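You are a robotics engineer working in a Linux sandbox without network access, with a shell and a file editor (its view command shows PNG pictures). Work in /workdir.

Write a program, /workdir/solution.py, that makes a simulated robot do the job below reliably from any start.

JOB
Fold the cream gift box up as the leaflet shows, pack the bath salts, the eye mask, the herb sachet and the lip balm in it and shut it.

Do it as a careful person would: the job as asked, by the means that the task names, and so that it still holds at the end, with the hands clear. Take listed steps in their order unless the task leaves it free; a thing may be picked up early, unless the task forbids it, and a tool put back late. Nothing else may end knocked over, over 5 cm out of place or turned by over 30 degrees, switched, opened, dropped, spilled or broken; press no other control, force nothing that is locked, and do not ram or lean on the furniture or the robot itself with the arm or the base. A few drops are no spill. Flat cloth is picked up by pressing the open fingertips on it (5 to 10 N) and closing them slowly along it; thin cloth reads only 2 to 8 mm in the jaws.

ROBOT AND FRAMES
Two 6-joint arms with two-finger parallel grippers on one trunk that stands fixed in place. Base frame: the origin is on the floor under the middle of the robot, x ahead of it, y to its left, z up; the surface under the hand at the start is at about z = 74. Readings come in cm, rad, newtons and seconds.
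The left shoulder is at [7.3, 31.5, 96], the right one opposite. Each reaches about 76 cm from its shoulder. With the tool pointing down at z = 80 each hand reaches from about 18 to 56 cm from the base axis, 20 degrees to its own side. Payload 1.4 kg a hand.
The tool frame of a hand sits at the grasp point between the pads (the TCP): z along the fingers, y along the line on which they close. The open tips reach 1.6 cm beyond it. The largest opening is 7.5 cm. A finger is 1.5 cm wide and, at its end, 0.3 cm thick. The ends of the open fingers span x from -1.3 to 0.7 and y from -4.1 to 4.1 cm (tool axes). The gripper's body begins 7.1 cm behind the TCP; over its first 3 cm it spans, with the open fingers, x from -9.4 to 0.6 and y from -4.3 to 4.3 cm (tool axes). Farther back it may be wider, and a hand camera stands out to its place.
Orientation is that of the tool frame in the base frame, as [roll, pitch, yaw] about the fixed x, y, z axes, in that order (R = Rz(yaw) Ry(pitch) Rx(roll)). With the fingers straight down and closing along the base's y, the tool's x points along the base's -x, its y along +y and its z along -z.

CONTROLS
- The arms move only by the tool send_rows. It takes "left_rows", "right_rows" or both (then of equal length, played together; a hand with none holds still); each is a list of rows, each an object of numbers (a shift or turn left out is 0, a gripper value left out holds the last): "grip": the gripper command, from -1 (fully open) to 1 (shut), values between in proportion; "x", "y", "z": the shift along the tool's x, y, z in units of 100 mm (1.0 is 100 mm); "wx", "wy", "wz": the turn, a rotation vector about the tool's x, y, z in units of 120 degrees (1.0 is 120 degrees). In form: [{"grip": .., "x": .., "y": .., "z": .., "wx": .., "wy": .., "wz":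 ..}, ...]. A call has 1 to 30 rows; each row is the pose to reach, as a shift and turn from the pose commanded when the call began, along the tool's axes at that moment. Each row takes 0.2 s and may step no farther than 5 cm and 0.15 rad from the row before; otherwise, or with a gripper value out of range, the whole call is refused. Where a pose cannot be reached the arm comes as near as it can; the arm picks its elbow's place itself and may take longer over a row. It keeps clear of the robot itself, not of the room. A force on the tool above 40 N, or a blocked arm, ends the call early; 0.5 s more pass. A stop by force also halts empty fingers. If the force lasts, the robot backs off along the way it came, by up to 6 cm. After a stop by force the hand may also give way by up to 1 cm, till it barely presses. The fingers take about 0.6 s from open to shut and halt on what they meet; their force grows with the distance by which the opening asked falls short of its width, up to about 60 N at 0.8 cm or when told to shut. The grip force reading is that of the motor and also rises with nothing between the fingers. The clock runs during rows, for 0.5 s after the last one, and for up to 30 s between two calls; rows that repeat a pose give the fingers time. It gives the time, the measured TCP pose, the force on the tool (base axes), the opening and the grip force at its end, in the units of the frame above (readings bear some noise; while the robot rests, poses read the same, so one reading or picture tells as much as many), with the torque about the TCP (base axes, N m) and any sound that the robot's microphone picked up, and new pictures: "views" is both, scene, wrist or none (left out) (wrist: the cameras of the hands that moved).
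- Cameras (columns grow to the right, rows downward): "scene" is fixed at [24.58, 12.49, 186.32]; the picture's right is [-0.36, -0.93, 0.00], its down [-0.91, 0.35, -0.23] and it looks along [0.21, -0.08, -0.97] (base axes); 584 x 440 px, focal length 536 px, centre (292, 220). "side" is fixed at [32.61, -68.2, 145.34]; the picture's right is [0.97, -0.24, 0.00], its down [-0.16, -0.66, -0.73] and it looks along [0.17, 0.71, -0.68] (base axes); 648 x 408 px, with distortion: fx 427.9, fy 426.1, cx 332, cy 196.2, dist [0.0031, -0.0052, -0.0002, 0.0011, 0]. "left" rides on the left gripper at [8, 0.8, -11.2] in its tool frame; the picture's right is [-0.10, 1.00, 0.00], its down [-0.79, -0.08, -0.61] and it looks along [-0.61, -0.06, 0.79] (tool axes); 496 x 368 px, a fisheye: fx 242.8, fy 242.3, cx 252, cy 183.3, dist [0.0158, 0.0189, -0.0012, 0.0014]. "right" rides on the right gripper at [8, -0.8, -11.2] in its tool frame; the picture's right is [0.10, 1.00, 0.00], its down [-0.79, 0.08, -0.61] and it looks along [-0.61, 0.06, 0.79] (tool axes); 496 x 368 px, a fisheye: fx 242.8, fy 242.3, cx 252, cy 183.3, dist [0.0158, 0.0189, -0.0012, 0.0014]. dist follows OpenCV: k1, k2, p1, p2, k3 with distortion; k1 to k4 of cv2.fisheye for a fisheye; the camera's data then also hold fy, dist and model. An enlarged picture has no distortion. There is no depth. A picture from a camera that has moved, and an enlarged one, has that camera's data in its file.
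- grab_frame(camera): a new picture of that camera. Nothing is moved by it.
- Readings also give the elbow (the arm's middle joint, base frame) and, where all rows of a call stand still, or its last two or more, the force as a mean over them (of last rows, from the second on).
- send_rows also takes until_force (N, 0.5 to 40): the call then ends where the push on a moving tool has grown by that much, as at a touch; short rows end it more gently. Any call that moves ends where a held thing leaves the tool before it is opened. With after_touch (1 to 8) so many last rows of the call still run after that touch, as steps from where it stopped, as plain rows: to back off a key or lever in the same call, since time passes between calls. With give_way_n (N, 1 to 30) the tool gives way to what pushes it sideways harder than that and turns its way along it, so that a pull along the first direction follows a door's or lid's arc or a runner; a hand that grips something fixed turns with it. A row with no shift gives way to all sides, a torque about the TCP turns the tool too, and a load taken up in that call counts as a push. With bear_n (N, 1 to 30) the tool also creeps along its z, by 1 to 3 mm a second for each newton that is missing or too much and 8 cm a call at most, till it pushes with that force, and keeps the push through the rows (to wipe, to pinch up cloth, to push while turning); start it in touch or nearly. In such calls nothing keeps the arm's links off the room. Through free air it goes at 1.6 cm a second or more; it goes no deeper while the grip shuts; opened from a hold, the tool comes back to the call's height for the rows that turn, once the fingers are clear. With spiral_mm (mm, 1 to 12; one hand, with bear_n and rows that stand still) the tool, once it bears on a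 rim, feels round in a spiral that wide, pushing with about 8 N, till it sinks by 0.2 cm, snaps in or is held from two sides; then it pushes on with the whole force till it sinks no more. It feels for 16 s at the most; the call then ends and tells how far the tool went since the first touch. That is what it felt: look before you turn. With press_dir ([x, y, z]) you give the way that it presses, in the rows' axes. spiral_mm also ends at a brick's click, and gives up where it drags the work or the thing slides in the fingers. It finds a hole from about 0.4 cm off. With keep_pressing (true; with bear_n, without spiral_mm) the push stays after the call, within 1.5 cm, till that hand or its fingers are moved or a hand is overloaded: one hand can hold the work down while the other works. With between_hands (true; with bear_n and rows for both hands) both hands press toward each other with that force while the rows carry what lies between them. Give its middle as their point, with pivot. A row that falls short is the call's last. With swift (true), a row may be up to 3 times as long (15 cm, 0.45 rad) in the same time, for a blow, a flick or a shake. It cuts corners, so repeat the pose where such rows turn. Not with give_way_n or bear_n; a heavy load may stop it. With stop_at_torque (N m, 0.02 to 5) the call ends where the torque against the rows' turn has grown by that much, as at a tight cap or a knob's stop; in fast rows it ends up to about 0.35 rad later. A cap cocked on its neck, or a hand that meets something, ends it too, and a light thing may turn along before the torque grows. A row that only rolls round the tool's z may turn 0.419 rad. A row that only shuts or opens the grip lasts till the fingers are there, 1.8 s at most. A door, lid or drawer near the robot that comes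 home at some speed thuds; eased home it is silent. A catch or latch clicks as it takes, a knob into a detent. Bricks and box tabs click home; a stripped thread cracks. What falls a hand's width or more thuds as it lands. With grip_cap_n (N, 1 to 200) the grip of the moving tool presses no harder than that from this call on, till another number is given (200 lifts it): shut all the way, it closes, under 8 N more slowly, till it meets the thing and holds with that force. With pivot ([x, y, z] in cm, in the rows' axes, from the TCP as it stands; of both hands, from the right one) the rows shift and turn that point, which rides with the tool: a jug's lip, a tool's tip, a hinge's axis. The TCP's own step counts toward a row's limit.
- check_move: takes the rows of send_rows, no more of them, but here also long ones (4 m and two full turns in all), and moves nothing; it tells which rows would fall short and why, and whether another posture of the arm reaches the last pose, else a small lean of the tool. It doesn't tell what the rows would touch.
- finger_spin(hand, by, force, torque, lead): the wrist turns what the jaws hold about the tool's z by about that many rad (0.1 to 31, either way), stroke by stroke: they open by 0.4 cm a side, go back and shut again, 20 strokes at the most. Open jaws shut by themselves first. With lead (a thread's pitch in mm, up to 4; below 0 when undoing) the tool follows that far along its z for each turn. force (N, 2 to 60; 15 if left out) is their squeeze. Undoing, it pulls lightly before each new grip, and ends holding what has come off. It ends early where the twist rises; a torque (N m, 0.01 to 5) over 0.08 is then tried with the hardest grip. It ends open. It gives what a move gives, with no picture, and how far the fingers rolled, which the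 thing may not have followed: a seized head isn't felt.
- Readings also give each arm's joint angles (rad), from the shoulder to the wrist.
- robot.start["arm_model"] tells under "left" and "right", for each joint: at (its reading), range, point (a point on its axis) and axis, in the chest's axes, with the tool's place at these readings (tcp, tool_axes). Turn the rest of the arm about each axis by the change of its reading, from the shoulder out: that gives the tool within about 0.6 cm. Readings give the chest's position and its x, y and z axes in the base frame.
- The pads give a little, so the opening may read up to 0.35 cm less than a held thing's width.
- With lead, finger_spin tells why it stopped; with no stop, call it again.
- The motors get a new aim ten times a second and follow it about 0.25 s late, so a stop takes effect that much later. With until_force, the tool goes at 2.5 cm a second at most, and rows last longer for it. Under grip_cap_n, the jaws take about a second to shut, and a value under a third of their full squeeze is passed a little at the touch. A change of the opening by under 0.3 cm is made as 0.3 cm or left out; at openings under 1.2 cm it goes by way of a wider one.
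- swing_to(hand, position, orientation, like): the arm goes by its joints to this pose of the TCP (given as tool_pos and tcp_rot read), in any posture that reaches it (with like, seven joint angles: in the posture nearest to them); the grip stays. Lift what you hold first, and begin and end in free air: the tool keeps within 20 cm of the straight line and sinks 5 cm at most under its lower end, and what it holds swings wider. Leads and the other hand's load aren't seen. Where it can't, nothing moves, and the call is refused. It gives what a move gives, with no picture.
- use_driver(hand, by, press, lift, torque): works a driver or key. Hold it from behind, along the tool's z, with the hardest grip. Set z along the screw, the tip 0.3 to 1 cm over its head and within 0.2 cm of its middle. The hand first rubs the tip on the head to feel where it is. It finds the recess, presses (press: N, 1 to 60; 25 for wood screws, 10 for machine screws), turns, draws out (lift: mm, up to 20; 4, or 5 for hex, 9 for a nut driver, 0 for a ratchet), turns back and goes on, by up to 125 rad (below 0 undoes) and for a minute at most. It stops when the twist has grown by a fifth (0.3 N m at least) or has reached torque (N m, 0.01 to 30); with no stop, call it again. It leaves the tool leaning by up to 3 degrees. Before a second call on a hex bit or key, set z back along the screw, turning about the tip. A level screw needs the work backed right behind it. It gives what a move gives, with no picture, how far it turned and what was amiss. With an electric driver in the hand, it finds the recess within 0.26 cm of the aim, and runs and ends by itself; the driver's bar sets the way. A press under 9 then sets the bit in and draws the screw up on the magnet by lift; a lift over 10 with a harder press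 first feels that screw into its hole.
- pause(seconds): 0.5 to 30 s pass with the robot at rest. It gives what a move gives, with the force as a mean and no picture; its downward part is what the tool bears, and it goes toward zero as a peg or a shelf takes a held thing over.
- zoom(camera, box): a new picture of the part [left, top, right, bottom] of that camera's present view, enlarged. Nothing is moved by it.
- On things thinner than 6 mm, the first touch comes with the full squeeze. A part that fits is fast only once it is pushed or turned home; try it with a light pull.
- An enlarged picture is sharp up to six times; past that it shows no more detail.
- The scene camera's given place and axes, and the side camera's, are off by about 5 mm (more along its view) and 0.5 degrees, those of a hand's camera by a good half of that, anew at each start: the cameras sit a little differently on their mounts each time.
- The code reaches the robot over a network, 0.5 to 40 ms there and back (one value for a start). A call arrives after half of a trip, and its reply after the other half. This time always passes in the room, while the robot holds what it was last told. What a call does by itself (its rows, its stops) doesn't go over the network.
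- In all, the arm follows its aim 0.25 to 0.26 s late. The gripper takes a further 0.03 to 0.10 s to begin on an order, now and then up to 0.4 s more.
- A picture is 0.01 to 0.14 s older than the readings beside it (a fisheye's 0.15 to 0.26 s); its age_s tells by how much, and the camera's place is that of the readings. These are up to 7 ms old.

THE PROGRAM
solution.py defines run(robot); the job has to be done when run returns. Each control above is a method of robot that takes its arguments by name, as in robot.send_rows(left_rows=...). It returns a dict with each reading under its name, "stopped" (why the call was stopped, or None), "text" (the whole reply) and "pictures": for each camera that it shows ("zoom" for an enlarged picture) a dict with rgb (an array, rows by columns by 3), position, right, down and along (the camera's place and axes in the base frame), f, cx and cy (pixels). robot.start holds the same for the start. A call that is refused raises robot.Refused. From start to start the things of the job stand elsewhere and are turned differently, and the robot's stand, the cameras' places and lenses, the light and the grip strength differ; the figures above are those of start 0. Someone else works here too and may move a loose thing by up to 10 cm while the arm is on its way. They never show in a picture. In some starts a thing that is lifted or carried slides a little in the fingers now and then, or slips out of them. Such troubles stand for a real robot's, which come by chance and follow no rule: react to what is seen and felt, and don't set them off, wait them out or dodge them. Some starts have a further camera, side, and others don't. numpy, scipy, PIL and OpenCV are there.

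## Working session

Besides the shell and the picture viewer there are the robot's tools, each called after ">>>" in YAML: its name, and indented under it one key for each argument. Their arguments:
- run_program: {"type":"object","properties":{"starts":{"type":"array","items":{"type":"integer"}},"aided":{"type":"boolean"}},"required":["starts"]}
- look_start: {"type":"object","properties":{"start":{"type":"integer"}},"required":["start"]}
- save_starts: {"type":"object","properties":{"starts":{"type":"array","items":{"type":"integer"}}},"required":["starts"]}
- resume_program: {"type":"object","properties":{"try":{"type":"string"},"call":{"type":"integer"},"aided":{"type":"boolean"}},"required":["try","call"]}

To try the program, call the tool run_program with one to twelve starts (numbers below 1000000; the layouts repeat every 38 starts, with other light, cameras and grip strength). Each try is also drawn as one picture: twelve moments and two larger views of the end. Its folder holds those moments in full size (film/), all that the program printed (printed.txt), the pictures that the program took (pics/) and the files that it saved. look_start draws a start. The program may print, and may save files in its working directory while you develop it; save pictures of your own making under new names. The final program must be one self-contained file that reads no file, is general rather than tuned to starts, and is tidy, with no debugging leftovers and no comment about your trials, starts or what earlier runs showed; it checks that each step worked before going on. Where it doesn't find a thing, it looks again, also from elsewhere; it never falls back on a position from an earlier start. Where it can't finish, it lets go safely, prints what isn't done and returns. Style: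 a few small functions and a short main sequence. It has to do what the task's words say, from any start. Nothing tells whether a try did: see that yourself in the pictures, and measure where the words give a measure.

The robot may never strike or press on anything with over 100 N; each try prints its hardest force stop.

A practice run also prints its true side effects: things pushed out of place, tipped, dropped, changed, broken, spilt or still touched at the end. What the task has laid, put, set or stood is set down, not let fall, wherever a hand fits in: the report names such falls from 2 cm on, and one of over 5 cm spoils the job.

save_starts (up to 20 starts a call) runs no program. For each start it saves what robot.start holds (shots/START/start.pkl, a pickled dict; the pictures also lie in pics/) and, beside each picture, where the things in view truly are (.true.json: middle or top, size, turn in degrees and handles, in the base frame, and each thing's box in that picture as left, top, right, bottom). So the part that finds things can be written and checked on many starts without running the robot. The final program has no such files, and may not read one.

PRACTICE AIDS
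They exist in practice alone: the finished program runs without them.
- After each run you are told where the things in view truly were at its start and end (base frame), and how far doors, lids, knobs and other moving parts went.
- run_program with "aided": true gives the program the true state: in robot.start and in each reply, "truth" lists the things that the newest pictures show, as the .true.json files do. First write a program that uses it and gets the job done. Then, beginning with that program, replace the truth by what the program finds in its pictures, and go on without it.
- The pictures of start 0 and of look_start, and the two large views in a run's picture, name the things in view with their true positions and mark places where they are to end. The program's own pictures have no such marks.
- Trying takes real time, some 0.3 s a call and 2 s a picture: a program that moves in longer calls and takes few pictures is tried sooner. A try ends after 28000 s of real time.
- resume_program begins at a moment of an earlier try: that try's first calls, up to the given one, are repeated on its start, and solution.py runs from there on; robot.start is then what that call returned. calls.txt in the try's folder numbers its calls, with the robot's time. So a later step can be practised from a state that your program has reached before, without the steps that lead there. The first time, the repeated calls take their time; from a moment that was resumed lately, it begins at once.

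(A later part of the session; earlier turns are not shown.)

```bash
cd /workdir && cat src/fold.py
```

```text
# ---------------------------------------------------------------- folding by pushing

Flap = namedtuple("Flap", "shares out end spots force first")
FLAPS = {   # how a bend is shared among its creases, the way out, its free end, places along that, the grip on it (N), the first lift
    "side+": Flap({"side+": 1.0}, np.array([1, 0, 0]), 13.5, (-3, 0, 3), 11.0, 22),
    "side-": Flap({"side-": 1.0}, np.array([-1, 0, 0]), 13.5, (-3, 0, 3), 11.0, 22),
    "front": Flap({"front": 0.62, "top": 0.2, "inner": 0.18}, np.array([0, -1, 0]), 18.08, (0,), 5.0, 36),
}
FOR_WALLS, FOR_WINGS, FOR_LID, FOR_PACKING = (37, -12, 175), (38, -8, 150), (38, -10, 165), (35, -4, 160)     # where the box is best placed
OVERHANG_FROM = 27  # with the table's edge so far off, the near side can stick out over it
TAPER = 14.0        # degrees between a finger's back and the tool's axis
OVERBEND = 140      # a little past the most that a crease bends; only so it stays near a right angle
HEEL = np.array([-10.4, 0, -7.9])      # the corner of the gripper's body, from the fingertips
ATTEMPTS = 7
CREEP = 4.0         # seconds for which a bend is held


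def stages(*stops, by):
    """Evenly spaced rows of numbers through the stops; none changes by more than `by` at a time."""
    rows = [np.array(stops[0], float)]
    for a, b in zip(stops, stops[1:]):
        rows += list(np.linspace(a, b, int(np.abs(np.subtract(b, a)).max() / by) + 2)[1:])
    return rows


def crease_moment(angle, rest):
    """N cm that a crease takes at an angle, coming from the one at which it rests."""
    return 0.55 * np.clip(angle - rest, 0, 0.36 * angle + 6.4)


def flap_step(flap, option, now, angles, roll, depth, squeeze=0.0):
    """Shut fingers, rolled inward, with their back on a flap's free end and their tips `depth` past it."""
    spot, camera, pitch = option
    along, last = cross(flap.out, UP), list(flap.shares)[-1]
    panel = folded(angles)[last]
    axes = panel[:3, :3] @ np.column_stack([along, flap.out, UP])
    R = turn(along, roll) @ turn(flap.out, pitch) @ frame(-UP, camera * along)
    down = turn(along, roll + TAPER) @ -UP
    past = down if down @ axes[:, 2] < 0 else -axes[:, 1]
    tip = carry(panel, flap.end * flap.out + spot * along) + depth * past + 0.2 * turn(along, roll) @ flap.out
    return Step(rigid(R, tip), 0.0, angles, axes, crease_moment(angles[last], now[last]) / 4.0, squeeze)


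def bend(flap, angles):
    return sum(angles[name] for name in flap.shares)


def bent(flap, now, total):
    """A flap's angles when it is bent on from the present ones to that total."""
    return {name: now[name] + share * (total - bend(flap, now)) for name, share in flap.shares.items()}


def end_height(flap, angles):
    return carry(folded(angles)[list(flap.shares)[-1]], flap.end * flap.out)[2]


def prise_steps(flap, option, now):
    """A flap that lies flat rises by friction on its edge, so long as the finger's back overhangs it."""
    rows = stages((bend(flap, now), bend(flap, now)), (flap.first, flap.first - 5), by=flap.first / 6.9)
    return [flap_step(flap, option, now, bent(flap, now, a), roll, 0, flap.force) for a, roll in rows]


def side_steps(flap, option, now, depth):
    start = bend(flap, now)
    rows = stages((start, -10, depth, 8.0), (max(45, start + 5), -10, depth, 6.0), by=7)[:-1]
    rows += stages(rows.pop(), (75, 0, max(depth, 0.9), 2.0), (90, 0, 1.3, 0.0), (OVERBEND, 0, 1.3, 0.0), by=15)
    steps = [flap_step(flap, option, now, bent(flap, now, a), *more) for a, *more in rows]
    return steps + [steps[-1]._replace(load=steps[-1].load + 2)]


def front_steps(flap, option, now, depth):
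    rows = stages((now["front"], 1, -12, depth, 4.0), (max(48, now["front"] + 5), 6, -12, depth, 2.0), (84, 8, -15, 1.3, 0.0), by=10)
    return [flap_step(flap, option, now, dict(front=front, top=top, inner=top), *more) for front, top, *more in rows]


def roll_steps(flap, option, now, depth):
    """One of the open fingers carries the inner wall over the ears and tucks it in; the other comes to back the front wall."""
    hook, steps = now["top"] + now["inner"], []
    stops = [(bend(flap, now), now["front"], now["top"], 2.0, -15, -14.5), (84 + hook, 76, now["top"] + 2, 2.0, -26, -10.2)]
    stops += [stop for stop in ((162, 81, 3, 1.8, -35, -8.9), (171, 88, 4, 1.6, -32, -8.3), (185, 85, 5, 1.6, -23, -8.8), (197, 85, 8, 1.6, -15, -9.2),
                                (236, 85, 30, 1.6, 0, -9.5)) if stop[0] > 88 + hook]
    for a, front, top, depth, roll, behind in stages(*stops, by=12):
        step = flap_step(flap, option, now, dict(front=front, top=top, inner=a - front - top), roll, depth)
        closing = turn(cross(flap.out, UP), roll) @ flap.out
        width = np.clip((behind - step.pose[1, 3]) / closing[1], 1.3, 6.0) if a > 85 + hook else 4.2
        step = step._replace(pose=shifted(step.pose, closing * width / 2), width=width)
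        if a > 178:
            steps.append(step._replace(axes=-np.eye(3), load=np.interp(a, (160, 200, 230), (2, 6, 8))))
        else:
            steps.append(step._replace(axes=turn([-1, 0, 0], front) @ np.diag([-1, -1, 1]), load=(front - now["front"]) / 30,
                                       squeeze=np.interp(a, (150, 170), (0.7, 1.8))))
    return steps


def flap_options(flap):
    return [((pitch / 25) ** 2 + abs(spot) / 40, (spot, camera, pitch))
            for spot, camera, pitch in product(flap.spots, (1, -1), (0, -12, 12, -24, 24, -33, 33))]


def engage(work, arm, step):
    """Brings the fingertips to a flap's end, by way of the table if they belong on it. Returns how far off they read."""
    out = work.turned(unit(cross(UP, step.axes[:, 0])))
    travel(work, arm, shifted(work.belief.box @ step.pose, 1.2 * out + 1.2 * UP), step.width)
    work.aim(arm)
    start, down = work.belief.box @ step.pose, np.zeros(3)
    if step.pose[2, 3] > 0.3 or work.on_table(step.pose[:3, 3]) < 0:
        arm.move(shifted(start, 1.0 * out), pace=0.5)
        arm.settle(0.2)
    else:
        down = -4 * UP
        arm.move(shifted(start, 0.9 * out - 0.2 * UP), pace=0.3, push=down / 2)
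        start[2, 3] = arm.pose[2, 3]
    if step.squeeze > 5:
        arm.move(start, pace=0.25, push=-5 * out + down)
        arm.follow([arm.wanted] * 4, push=-step.squeeze * out + down)
    work.note(arm, step, arm.pose[:3, 3] - (work.belief.box @ step.pose)[:3, 3])
    return np.clip(arm.pose[:3, 3] - (work.belief.box @ step.pose)[:3, 3], -0.7, 0.7) * (step.squeeze > 5)


def prise(work, arm, steps):
    if sweep(work, arm, steps[1:], engage(work, arm, steps[0])):
        work.robot.pause(seconds=CREEP)
    arm.shift(2.0 * work.turned(unit(cross(UP, steps[0].axes[:, 0]))), pace=0.5)


def push_over(work, arm, steps, back):
    """Pushes a flap along the steps, holds it there, and goes back with it till it has sprung back."""
    offset = engage(work, arm, steps[0])
    if sweep(work, arm, steps[1:], offset):
        work.robot.pause(seconds=CREEP)
        arm.move(*[shifted(work.belief.box @ step.pose, offset) for step in back], pace=1.2)
    arm.shift(1.5 * UP)


def raise_side(work, arm, steps):
    back = [step for step in steps[::-1] if sum(step.angles.values()) > 60]
    push_over(work, arm, steps, back + [back[-1]._replace(pose=shifted(back[-1].pose, -back[-1].axes[:, 2]))])


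def raise_front(work, arm, steps):
    push_over(work, arm, steps, [steps[-1]._replace(pose=shifted(steps[-1].pose, [0, -5, 0]))])


def roll_over(work, arm, steps):
    """In the end the gripper's body presses on the wall's top while the jaws knead the inner wall, till both tabs click."""
    sweep(work, arm, steps[1:], engage(work, arm, steps[0]))
    R, clicks = steps[-1].pose[:3, :3], arm.clicks + 2
    pose, heel = rigid(R, [steps[-1].pose[0, 3], -7.45, 5.15 - (R @ HEEL)[2]]), wrench(-UP, work.turned(0.8 * R @ HEEL))
    arm.move(work.belief.box @ pose, pace=0.12, push=10 * heel, width=(arm.width, 1.05), hold=2)
    for force, width in product((20, 20, 21, 22, 23, 24, 24), (0.6, 1.6)):
        if arm.clicks < clicks and arm.lack[2] > -2:
            arm.follow([arm.wanted] * 5, push=force * heel, width=width)
            work.note(arm, steps[-1], arm.force)
    work.latched = arm.clicks >= clicks
    arm.follow([arm.wanted] * 4, width=3.0)
    arm.shift(7 * UP, width=(3.0, 6.8))


def fold_flap(work, name, make_steps, perform, done, may_prise=False, ways=None, also=()):
    """Folds a flap up from the table, with the other hand pressing the floor down."""
    flap, failed = FLAPS[name], []
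    spots = [(cross([*spot, 0], flap.out)[2] ** 2 / 8 + (spot @ flap.out[:2] - 2) ** 2 / 60, spot) for spot in FLOOR]

    def gap(option):
        """The room under the flap's end; a fingertip can't stand on the table close to its edge."""
        height, behind = end_height(flap, work.belief.angles), work.on_table(flap.end * flap.out + option[0] * cross(flap.out, UP))
        return 1.3 if behind < -2.0 else min(height, 1.3) if behind > 2.0 or height > 0.8 else -1.0

    @lru_cache(None)
    def keys(option, room):
        now = work.belief.angles
        steps = make_steps(flap, option, now if room > 0.3 else bent(flap, now, 10), max(room, 0.8))
        start = steps[0] if room > 0.3 else prise_steps(flap, option, now)[0]
        lifted = [] if room > 0.3 else prise_steps(flap, option, now)[-1:]
        return steps[::-4] + [start, start._replace(pose=shifted(start.pose, 1.2 * (flap.out + UP)))] + lifted

    def plan():
        options = [(cost + failed.count(option), option) for cost, option in ways or flap_options(flap) if gap(option) > (-1 if may_prise else 0.3)]
        return share_out(work, options, lambda option: keys(option, gap(option)), (*flap.shares, *also), partial(choose_pin, spots))

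    for attempt in range(ATTEMPTS):
        before = bend(flap, work.belief.angles)
        if done(work.belief.angles):
            return
        keys.cache_clear()
        arm, option, pin = with_room(work, FOR_WALLS, plan)
        pin_down(work, arm.partner, pin)
        brace(work, 0.5 * flap.force * flap.out)
        if gap(option) > 0.3:
            perform(work, arm, make_steps(flap, option, work.belief.angles, gap(option)))
        else:
            prise(work, arm, prise_steps(flap, option, work.belief.angles))
        work.look(arm)
        if bend(flap, work.belief.angles) < before + 3:
            failed.append(option)
    raise Trouble(f"the {name} doesn't stay up")


# ---------------------------------------------------------------- folding by gripping and turning

def grip_step(name, angles, middle, approach, camera, width=0.0):
    """Jaws on a panel's two faces: they come along `approach` and are centred on a point of the blank."""
    R = frame(approach, camera * cross(UP, approach))
    return Step(folded(angles)[name] @ rigid(R, np.array([*middle, CARD / 2]) + R @ [0.9, 0, 1.3]), width, angles)


def wall_hold(name, angle, spot, slant, camera):
    s = PANELS[name][2][0]
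    return grip_step(name, {name: angle}, (s * 11.8, spot), turn(UP, slant) @ [-s, 0, 0], camera)


def drawn_back(step):
    return step._replace(pose=step.pose @ rigid(np.eye(3), -3.8 * UP), width=max(step.width, 2.5))


def twist_steps(name, now, middle, approach, camera, early, *stops, lifts=(0, 0, 0)):
    """Open jaws come over a panel, turned `early` degrees ahead of it, shut, take it through the stops and leave it.
    lifts: the upward force (N) at each stop."""
    start = {key: now[key] for key in stops[-1]}
    over = grip_step(name, start, middle, approach, camera, 3.0 + early / 10)
    ahead = grip_step(name, {**start, name: start[name] + early}, middle, approach, camera)
    pad = rigid(np.eye(3), [-0.9, 0, -1.3])
    over = over._replace(pose=rigid(ahead.pose[:3, :3], (over.pose @ pad)[:3, 3]) @ inverse(pad))
    rows = stages(*[[lift, *(stop[key] for key in start)] for lift, stop in zip((0, *lifts), (ahead.angles, *stops))], by=7)
    steps = [grip_step(name, dict(zip(start, row)), middle, approach, camera)._replace(load=lift) for lift, *row in rows]
    return [drawn_back(over), over, *steps, drawn_back(steps[-1])]


def rest_after(angle):
    return 0.64 * (angle - 12)


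def peaks(steps, names):
    """The steps at which these creases are bent most."""
    return sorted({int(np.argmax([step.angles[name] for step in steps])) for name in names})


def twist(work, arm, names, steps):
    """Plays such steps, and waits where a crease is bent most."""
    travel(work, arm, work.belief.box @ steps[0].pose, steps[0].width)
    work.aim(arm)
    poses, reached = [work.belief.box @ step.pose for step in steps], 2
    arm.move(poses[0])
    arm.settle(0.2)
    arm.move(poses[1], pace=1.2)
    arm.move(poses[2], pace=0.5, width=(steps[1].width, 0), hold=3)
    work.note(arm, steps[2], np.zeros(3))
    for peak in peaks(steps, names):
        arm.move(*poses[reached + 1:peak + 1], pace=2.0, push=steps[peak].load * UP)
        work.robot.pause(seconds=CREEP)
        work.note(arm, steps[peak], np.zeros(3))
        reached = peak
    if steps[0].base == "floor":
        arm.move(*poses[reached + 1:-1], pace=2.0)
    else:
        arm.move(*poses[reached + 1:-2], pace=2.0)
        let_go(work)
        arm.move(poses[-2], pace=1.0)
    arm.grip(steps[-1].width, hold=1)
    arm.move(poses[-1], pace=1.5)


def fold_by_twist(work, names, options, make_steps, touching, spots, liked, done):
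    @lru_cache(None)
    def keys(option):
        steps = make_steps(work.belief.angles, *option)
        return [steps[k] for k in (*peaks(steps, names), 0, 1, peaks(steps, names)[0] // 2 + 1, -1)]

    for attempt in range(4):
        if done(work.belief.angles):
            return
        keys.cache_clear()
        arm, option, pin = with_room(work, liked, lambda: share_out(work, options, keys, touching, spots and partial(choose_pin, spots)))
        pin_down(work, arm.partner, pin) if spots else stand_back(work, arm.partner)
        twist(work, arm, names, make_steps(work.belief.angles, *option))
        work.look(arm)
    raise Trouble(f"the {names[0]} doesn't stay folded")


def fold_ear(work, name):
    side, (s, e) = PANELS[name][0], np.sign(PANELS[name][3][0])

    def make_steps(now, camera, early, slant, end):
        return twist_steps(name, now, (s * 12.0, e * 11.1), turn(UP, slant) @ [-s, 0, 0], camera, early,
                           {side: 87, name: now[name] + early + 10}, {side: 87, name: end}, {side: 84, name: rest_after(end) + 4})

    options = [((early / 35) ** 2 + (slant / 20) ** 2 + (155 - end) / 10, (camera, early, slant, end)) for camera, early, slant, end
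               in product((1, -1), (0, 15, 30, 42), (0, -10, 10, -20, 20), (155, 145, 115))
               if rest_after(end) > work.belief.angles[name] + 5]
    spots = [(0.0, spot) for spot in [*product((-4, 0, 4), (-4, 4)), (0, 0), *product((-4, 0, 4), (-15.5, 17, 23))]]
    fold_by_twist(work, [name], options, make_steps, (name, side), spots, FOR_WALLS, lambda now: now[name] > 79)


def crease_front(work):
    """Turns the inner wall over while the front wall leans out; a mere push would bend the front wall too far."""
    def make_steps(now, camera, spot, slant, front, end):
        return twist_steps("inner", now, (spot, -16.7), turn(UP, slant) @ [0, 1, 0], camera, 10,
                           {"front": front, "top": 10, "inner": end}, {"front": 42, "top": 2, "inner": rest_after(end)}, lifts=(-5, 0))

    options = [((slant / 30) ** 2 + abs(spot) / 20 + (125 - end) / 12 + (35 - front) / 30, (camera, spot, slant, front, end))
               for camera, spot, slant, front, end in product((1, -1), (0, -2, 2), (0, -15, 15, -30, 30), (35, 22, 12), (125, 112, 100))]
    fold_by_twist(work, ["inner"], options, make_steps, ("inner", "top"), None, FOR_WALLS, lambda now: now["top"] + now["inner"] > 54)


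def raise_back(work):
    """Lifts the lid by its far end, which starts its crease, and then pulls the back wall upright."""
    def make_steps(now, camera, early, spot, slant):
        return twist_steps("flap", now, (spot, 30.6), turn(UP, slant) @ [0, -1, 0], camera, early, {"back": 22, "lid": 66, "flap": 12},
                           {"back": 88, "lid": 18, "flap": 0}, {"back": 42, "lid": 24, "flap": 10}, lifts=(0, 5, 0))

    options = [(((early - 30) / 25) ** 2 + (slant / 30) ** 2 + abs(spot) / 20, (camera, early, spot, slant))
               for camera, early, spot, slant in product((1, -1), (0, 20, 30, 42), (0, -3, 3), (0, -15, 15, -30, 30))]
    fold_by_twist(work, ["back", "lid"], options, make_steps, ("flap", "lid"), ON_FLOOR, FOR_LID, lambda now: now["back"] > 33)


def fold_wing(work, name):
    """A wing passes inside the side wall only if it stands square. The tuck flap gives way to the hand."""
    s = np.sign(PANELS[name][2][0])

    def make_steps(now, early, slant):
        held = {"back": now["back"], "lid": now["lid"]}
        return twist_steps(name, now, (s * 11.8, 25.1), turn(UP, -s * slant) @ [0, -1, 0], -s, early,
                           {**held, "flap": -30, name: 155}, {**held, "flap": 0, name: 92})

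    options = [((early / 35) ** 2 + ((slant - 26) / 15) ** 2, (early, slant)) for early, slant in product((0, 15, 30, 42), (20, 27, 38))]
    fold_by_twist(work, [name], options, make_steps, (name, "lid", "flap"), ON_FLOOR, FOR_WINGS, lambda now: now[name] > 83)


def fold_tuck(work):
    def make_steps(now, camera, early, spot, slant, back):
        return twist_steps("flap", now, (spot, 30.6), turn(UP, slant) @ [0, -1, 0], camera, early,
                           {"back": back, "lid": back - 18, "flap": OVERBEND}, {"back": back + 14, "lid": back, "flap": rest_after(OVERBEND)})

    options = [((early / 35) ** 2 + (slant / 30) ** 2 + abs(spot) / 20 + (25 - back) / 5, (camera, early, spot, slant, back))
               for camera, early, spot, slant, back in product((1, -1), (0, 25), (0, -3, 3), (0, -15, 15, -30, 30), (25, 20, 15))]
    fold_by_twist(work, ["flap"], options, make_steps, ("flap", "lid"), ON_FLOOR, FOR_LID, lambda now: now["flap"] > 66)


def tip_floor(work, name, walls):
    """Starts a wall's crease: one hand presses that wall down, the other lifts the floor by a side that is up."""
    at, out = (np.array([*v, 0.0]) for v in PANELS[name][1:3])

    def make_steps(now, wall, spot, slant, camera, end):
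        hold = wall_hold(wall, now[wall], spot, slant, camera)
        steps = [hold._replace(pose=inverse(folded({name: a})[name]) @ hold.pose, angles={name: a}, base=name)
                 for a, in stages((0,), (end,), (rest_after(end),), by=5)]
        return [drawn_back(steps[0]._replace(width=3.5)), steps[0]._replace(width=3.5), *steps, steps[0], drawn_back(steps[0])]

    options = [(abs(spot + 3 * out[1]) / 10 + (slant / 30) ** 2 + (42 - end) / 10, (wall, spot, slant, camera, end))
               for wall, spot, slant, camera, end in product(walls, (0, -3, 3), (0, -15, 15, -30, 30), (1, -1), (42, 33))]
    spots = [(abs(along) / 10, (at + 2 * out + along * cross(UP, out))[:2]) for along in (-5, -2.5, 0, 2.5, 5)]
    fold_by_twist(work, [name], options, make_steps, (name, *walls), spots, FOR_WALLS, lambda now: now[name] > 10)


def fold_sides(work):
    far, near = ("side-", "side+") if work.turned([1, 0, 0])[0] < 0 else ("side+", "side-")
    fold_flap(work, far, side_steps, raise_side, lambda now: now[far] > 72, may_prise=True)
    if work.edge < OVERHANG_FROM:
        tip_floor(work, near, [far])
    fold_flap(work, near, side_steps, raise_side, lambda now: now[near] > 72)


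def roll_front(work):
    ways = [(cost, (spot * camera, camera, -pitch * camera)) for (cost, pitch), spot, camera in product(((0, 25), (1, 20)), (5, 4, 6.3), (1, -1))]
    fold_flap(work, "front", roll_steps, roll_over, lambda now: work.latched, ways=ways, also=("front ear+", "front ear-"))
```

```bash
cd /workdir && cat src/place.py src/pack.py
```

```text
# ---------------------------------------------------------------- putting the box where the hands have room

EASY = 4.0          # a plan that costs less is good enough
DRAG_FORCE = 8.0


@contextmanager
def supposing(work, place):
    """Lets the box stand elsewhere, in thought."""
    index, real = work.belief.index["box"], work.belief["box"]
    work.belief.x[index] = place
    yield
    work.belief.x[index] = real


def card_points(work):
    return place_points(np.array(list(folded(work.belief.angles).values()))[EDGE_PANEL], EDGE_POINT)[::3]


def clearance(work, points, place):
    """The least by which the card is clear of things and of the trunk, and its middle behind the table's edge."""
    points = carry(placed(place), points)
    return min(gap_between(np.pad(points, ((0, 0), (0, 1))), work.things) - 1.5, points[:, 0].min() - TRUNK_FRONT - 1.5,
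               points[:, 0].mean() - work.edge - 3, place[0] - work.edge - 4)


def walls_up(work):
    return [name for name in ("side+", "side-") if work.belief.angles[name] > 60]


def free_places(work, liked):
    """Places to which the box can be slid, those near the one liked first. A flat blank keeps its turn."""
    here, points = work.belief["box"], card_points(work)
    turns = np.radians(liked[2] + np.arange(-45, 46, 15)) if walls_up(work) else here[3:]
    places = [np.array([x, y, here[2], here[3] + (yaw - here[3] + np.pi) % (2 * np.pi) - np.pi])
              for x, y, yaw in product(liked[0] + np.arange(-3, 16, 3), liked[1] + np.arange(-16, 13, 4), turns)]
    places.sort(key=lambda p: np.hypot(p[0] - liked[0], (p[1] - liked[1]) / 2) + 8 * (1 - np.cos(p[3] - np.radians(liked[2]))) ** 0.5)
    least = min(clearance(work, points, here) - 0.3, 0)
    return (p for p in places if clearance(work, points, p) > 0
            and all(clearance(work, points, between) > least for between in np.linspace(here, p, 8)))


def holds(work):
    """Ways to take hold of the box, with their cost: jaws on a side wall, or else a finger on the floor."""
    now = work.belief.angles
    if walls_up(work):
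        return [(abs(spot) / 20 + (slant / 30) ** 2, wall_hold(name, 86, spot, slant, camera))
                for name, spot, slant, camera in product(walls_up(work), (0, -3, 3), (0, -20, 20), (1, -1))]
    return [((tilt / 50) ** 2 + np.hypot(*spot) / 30, Step(rigid(lean(way, tilt, way + camera), [*spot, CARD]), 0.0, now, -np.eye(3), DRAG_FORCE))
            for spot, way, tilt, camera in product(((0, 0), (0, -5), (0, 5), (5, 0)), range(0, 360, 45), (8, 25), (0, 90, -90))]


def slide(work, place):
    """Slides the box towards a place, as far as one hand can with one hold."""
    here, gripped = work.belief["box"], bool(walls_up(work))

    def cost(option, budget):
        arm, step, part = option
        total = 0.0
        for at in np.linspace(here + part * (place - here), here, 4):
            with supposing(work, at):
                total = max(total, stroke_cost(work, arm, [step, drawn_back(step)], PANELS)[0])
            if total > min(budget, UNFIT):
                return np.inf
        return total

    best, _ = cheapest([(so_far + 6 * (1 - part), (arm, step, part)) for so_far, step in holds(work)
                        for arm in work.arms for part in (1.0, 0.6, 0.3)], cost)
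    if not best:
        raise Trouble("no hand can move the box")
    arm, step, part = best
    park(work, arm.partner)
    travel(work, arm, work.belief.box @ drawn_back(step).pose, 3.5 * gripped)
    work.aim(arm)
    here = work.belief["box"]
    arm.move(work.belief.box @ step.pose, pace=1.0)
    push = np.zeros(3) if gripped else DRAG_FORCE * (0.5 * unit((place - here)[:3] * [1, 1, 0]) - UP)
    arm.grip(0, hold=1) if gripped else arm.press(push * UP)
    held, start = inverse(work.belief.box) @ arm.goal, arm.pose
    arm.follow([arm.wanted] * 2, push=push)
    arm.move(*[placed(at) @ held for at in np.linspace(here, here + part * (place - here), 9)[1:]], pace=1.2, push=push, hold=2)
    box = arm.pose @ inverse(start) @ work.belief.box
    turned = rotvec(box[:3, :3] @ work.belief.box[:3, :3].T)[2] * gripped
    work.belief.assume("box", [*box[:2, 3], here[2], here[3] + turned], [1.0, 1.0, 0.05, 0.06])
    arm.grip(3.0, hold=1) if gripped else arm.follow([arm.wanted] * 3)
    arm.move(arm.goal @ rigid(np.eye(3), -4 * UP), pace=1.5)
    work.look(arm)
    return part == 1


def bring(work, place):
    let_go(work)
    for attempt in range(5):
        if slide(work, place):
            return
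    raise Trouble("the box doesn't get to its place")


def with_room(work, liked, plan):
    """plan() gives a cost and what is to be done; if that is too awkward where the box stands, the box is moved first."""
    for attempt in range(4):
        cost, *found = plan()
        if cost < EASY * (1 + attempt) and cost < UNFIT:
            return found
        let_go(work)
        tried = []
        for place in islice(free_places(work, liked), 60):
            with supposing(work, place):
                tried.append((plan()[0], place))
            if tried[-1][0] < 0.75 * EASY + len(tried) / 15:
                break
        lowest, place = min(tried, key=lambda pair: pair[0], default=(np.inf, None))
        if lowest < min(cost - 1, UNFIT):
            bring(work, place)
        elif cost < UNFIT:
            return plan()[1:]
    raise Trouble("the hands find no room for it")


# ---------------------------------------------------------------- packing

BERTHS = list(product((-3.7, 3.7), (-2.7, 3.6)))
GIFT_GRIP = 8.0
CARRY_HEIGHT = TABLE + 9.0
GRASPS = [((pitch / 35) ** 2 + (roll / 8) ** 2, (camera, pitch, roll))
          for camera, pitch, roll in product((1, -1), (0, 15, 30, 42, -15), (0, 9, -9))]


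def grasp(camera, pitch, roll):
    """The hand's pose in a gift's own frame, with the jaws across its width."""
    R = turn(UP, 90 - 90 * camera) @ turn([1, 0, 0], roll) @ turn([0, 1, 0], pitch) @ frame(-UP, [1, 0, 0])
    return rigid(R, R @ [0.5, 0, 0.5])


def berth_pose(name, berth, way, pitch, roll):
    """A gift in the box; it may be set down on one edge first."""
    R = turn(UP, way) @ turn([1, 0, 0], roll) @ turn([0, 1, 0], pitch)
    return rigid(R, [*berth, CARD + np.abs(R[2]) @ GIFTS[name].size / 2])


def reach_cost(work, arm, pose, width):
    """For fingers that go down among the gifts."""
    if joint_margin(arm.hand, pose) < 0.06:
        return np.inf
    return awkward(work, arm.hand, joints_for(arm.hand, shifted(pose, 3.5 * UP)), width, work.panels({}))[0]


def plan_packing(work, name, berth):
    """The cost, the arm, its grasp and the gift's pose in the box."""
    width, options = GIFTS[name].size[1], []
    for arm, (cost, option) in product(work.arms, GRASPS):
        cost += reach_cost(work, arm, placed(work.gifts[name]) @ grasp(*option), OPEN)
        options += [(cost + (pitch / 10) ** 2 + (roll / 15) ** 2, (arm, grasp(*option), berth_pose(name, berth, way, pitch, roll)))
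                    for way, pitch, roll in product((0, 180), (0, -10, 10), (0, -12, 12)) if cost < UNFIT]

    def cost(option, budget):
        pose = option[2] @ option[1]
        return stroke_cost(work, option[0], [Step(pose, width + 1, {}), Step(shifted(pose, 7 * UP), width + 1, {})], ("floor",))[0]

    best, lowest = cheapest(options, cost)
    return (lowest, *(best or (None,) * 3))


def next_gift(work):
    """The first gift that is within reach, and its plan; the berths are shared out so that the others get in, too."""
    names = [name for name in GIFTS if name not in work.packed and within_reach(work, name)]
    free = [berth for berth in BERTHS if berth not in work.packed.values()]
    plans = {pair: plan_packing(work, *pair) for pair in product(names, free)}
    berths = min(permutations(free), key=lambda berths: sum(min(plans[pair][0], 20 + 10 * (pair[0] == names[0])) for pair in zip(names, berths)))
    return (*plans[names[0], berths[0]], names[0], berths[0])


def within_reach(work, name, place=None):
    pose = placed(work.gifts[name] if place is None else place)
    return any(cost + reach_cost(work, arm, pose @ grasp(*option), OPEN) < EASY for arm, (cost, option) in product(work.arms, GRASPS))


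def at_height(pose, z):
    return shifted(pose, (z - pose[2, 3]) * UP)


def pick(work, arm, name, held):
    """Takes a gift up; tells whether it is in the hand."""
    width = GIFTS[name].size[1]
    for _ in range(3):
        travel(work, arm, shifted(placed(work.gifts[name]) @ held, 4.5 * UP), min(width + 2.6, OPEN))
        if work.see_gift(name, arm) < 1.5:
            break
    else:
        return False
    pose = placed(work.gifts[name]) @ held
    arm.move(shifted(pose, 2.5 * UP), pace=1.0)
    arm.settle(0.2)
    arm.move(pose, pace=0.6)
    arm.settle(0.25)
    arm.grip(0, hold=4, grip_cap_n=GIFT_GRIP)
    arm.move(at_height(arm.goal, CARRY_HEIGHT), pace=1.5)
    return abs(arm.width - width) < 0.7


def set_down(work, arm, name, held, target):
    travel(work, arm, at_height(work.belief.box @ target @ held, CARRY_HEIGHT))
    if arm.width < GIFTS[name].size[1] - 0.7:
        return False
    work.aim(arm)
    pose = work.belief.box @ target @ work.see_in_hand(name, arm, held)
    arm.move(shifted(pose, 6 * UP), shifted(pose, 3 * UP), pace=1.0)
    arm.settle(0.15)
    arm.move(shifted(pose, 0.8 * UP), pace=0.5)
    arm.settle(0.15)
    arm.move(pose, pace=0.4, push=-1.5 * UP, hold=1)
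    work.note(arm, Step(pose, 0, {}), arm.force)
    arm.grip(arm.width + 1.1, hold=1)
    arm.move(at_height(arm.goal, CARRY_HEIGHT), pace=1.5)
    return True


def pack(work):
    let_go(work)
    for attempt in range(12):
        if len(work.packed) == len(GIFTS):
            return
        arm, held, target, name, berth = with_room(work, FOR_PACKING, lambda: next_gift(work))
        print("  ", name, berth, arm.hand, held[:3, 2], target[:3, 0])
        park(work, arm.partner)
        if pick(work, arm, name, held) and set_down(work, arm, name, held, target):
            work.packed[name] = berth
    raise Trouble("the gifts don't get into the box")


# ---------------------------------------------------------------- shutting

TUCK_GRIP = 10.0
FRONT = ("front", "top", "inner", "front ear+", "front ear-")


def lid_step(option, back, lid, flap, roll, width, load=0.0):
    """The jaws straddle the lid's far end and the tuck flap, with one finger behind the lid."""
    spot, camera, pitch = option
    angles, rolled = {"back": back, "lid": lid, "flap": flap}, turn([1, 0, 0], roll)
    panel = folded(angles)["lid"]
    tip = carry(panel, [spot, 27.6, 0]) - np.interp(back + lid, (105, 158), (4.4, 3.5)) * turn([1, 0, 0], max(roll, back + lid - 90)) @ UP
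    R = rolled @ turn([0, 1, 0], pitch) @ frame(-UP, [camera, 0, 0])
    return Step(rigid(R, tip - rolled[:, 1] * width / 2), width, angles, panel[:3, :3], load)


def lowering_steps(now, option):
    back, lid, flap = now["back"], now["lid"], now["flap"]
    stops = [stop for stop in ((55, 43, flap, -15, OPEN, 1), (79, 51, flap, 0, 7.0, 1.5), (88, 70, flap, 13, 6.0, 3)) if stop[0] + stop[1] > back + lid + 5]
    steps = [lid_step(option, *row) for row in stages((back, lid, flap, -20, OPEN, 0), *stops, by=4)]
    return [steps[0]._replace(pose=shifted(steps[0].pose, by)) for by in ([0, 3.5, 6], [0, 1.5, 0])] + steps


def tucking_steps(option, width):
    return [lid_step(option, 90, *row) for row in ((69, 112, 14, width, 3), (81, 112, 26, width, 4), (85, 95, 17, 4.6, 5), (90, 90, 0, 4.6, 8))]


def choose_stop(work, arm, steps, others):
    """Shut fingers before the front wall, leaning away from it; the box would slide off otherwise."""
    options = [((pitch / 30) ** 2 + abs(spot - steps[0].pose[0, 3]) / 3 + roll / 100,
                rigid(turn([1, 0, 0], roll) @ turn([0, 1, 0], pitch) @ frame(-UP, [camera, 0, 0]), [spot, -8.5, 3.3]))
               for spot, camera, roll, pitch in product((0, -2, 2), (1, -1), (35, 45, 57), (0, -20, 20, -35, 35))]
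    return cheapest(options, lambda pose, _: stroke_cost(work, arm, [Step(pose, 0.0, {})], FRONT, others)[0])


def shut(work):
    def keys(option):
        steps = lowering_steps(work.belief.angles, option)
        return tucking_steps(option, 3.3)[1::2] + steps[::4]

    options = [((pitch / 25) ** 2 + abs(spot) / 10, (spot, camera, pitch)) for spot, camera, pitch in product((0, -2, 2), (1, -1), (0, 12, -12, 24, -24))]
    arm, option, stop = with_room(work, FOR_LID, lambda: share_out(work, options, keys, ("lid", "flap", *FRONT), choose_stop))
    stand_back(work, arm)
    travel(work, arm.partner, work.belief.box @ shifted(stop, [0, -1.5, 0]), 0)
    work.aim(arm.partner)
    arm.partner.move(work.belief.box @ stop, pace=0.5)
    travel(work, arm, work.belief.box @ lowering_steps(work.belief.angles, option)[0].pose, OPEN)
    work.aim(arm)
    steps = lowering_steps(work.belief.angles, option)
    arm.move(*[work.belief.box @ step.pose for step in steps[:2]], pace=1.2)
    sweep(work, arm, steps[2:])
    work.look(arm)
    arm.grip(0, hold=4, grip_cap_n=TUCK_GRIP)
    work.note(arm, steps[-1], np.array([arm.width]))
    work.look(arm)
    sweep(work, arm, tucking_steps(option, arm.width)[1:])
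    work.look(arm)
    arm.press(-12 * UP)
    work.robot.pause(seconds=CREEP)
    work.note(arm, steps[-1], np.array([arm.width]))
    arm.follow([arm.wanted] * 3)
    arm.shift(6 * UP)
    work.look(arm)
    withdraw(work)
    work.robot.pause(seconds=20)
    work.look()
```

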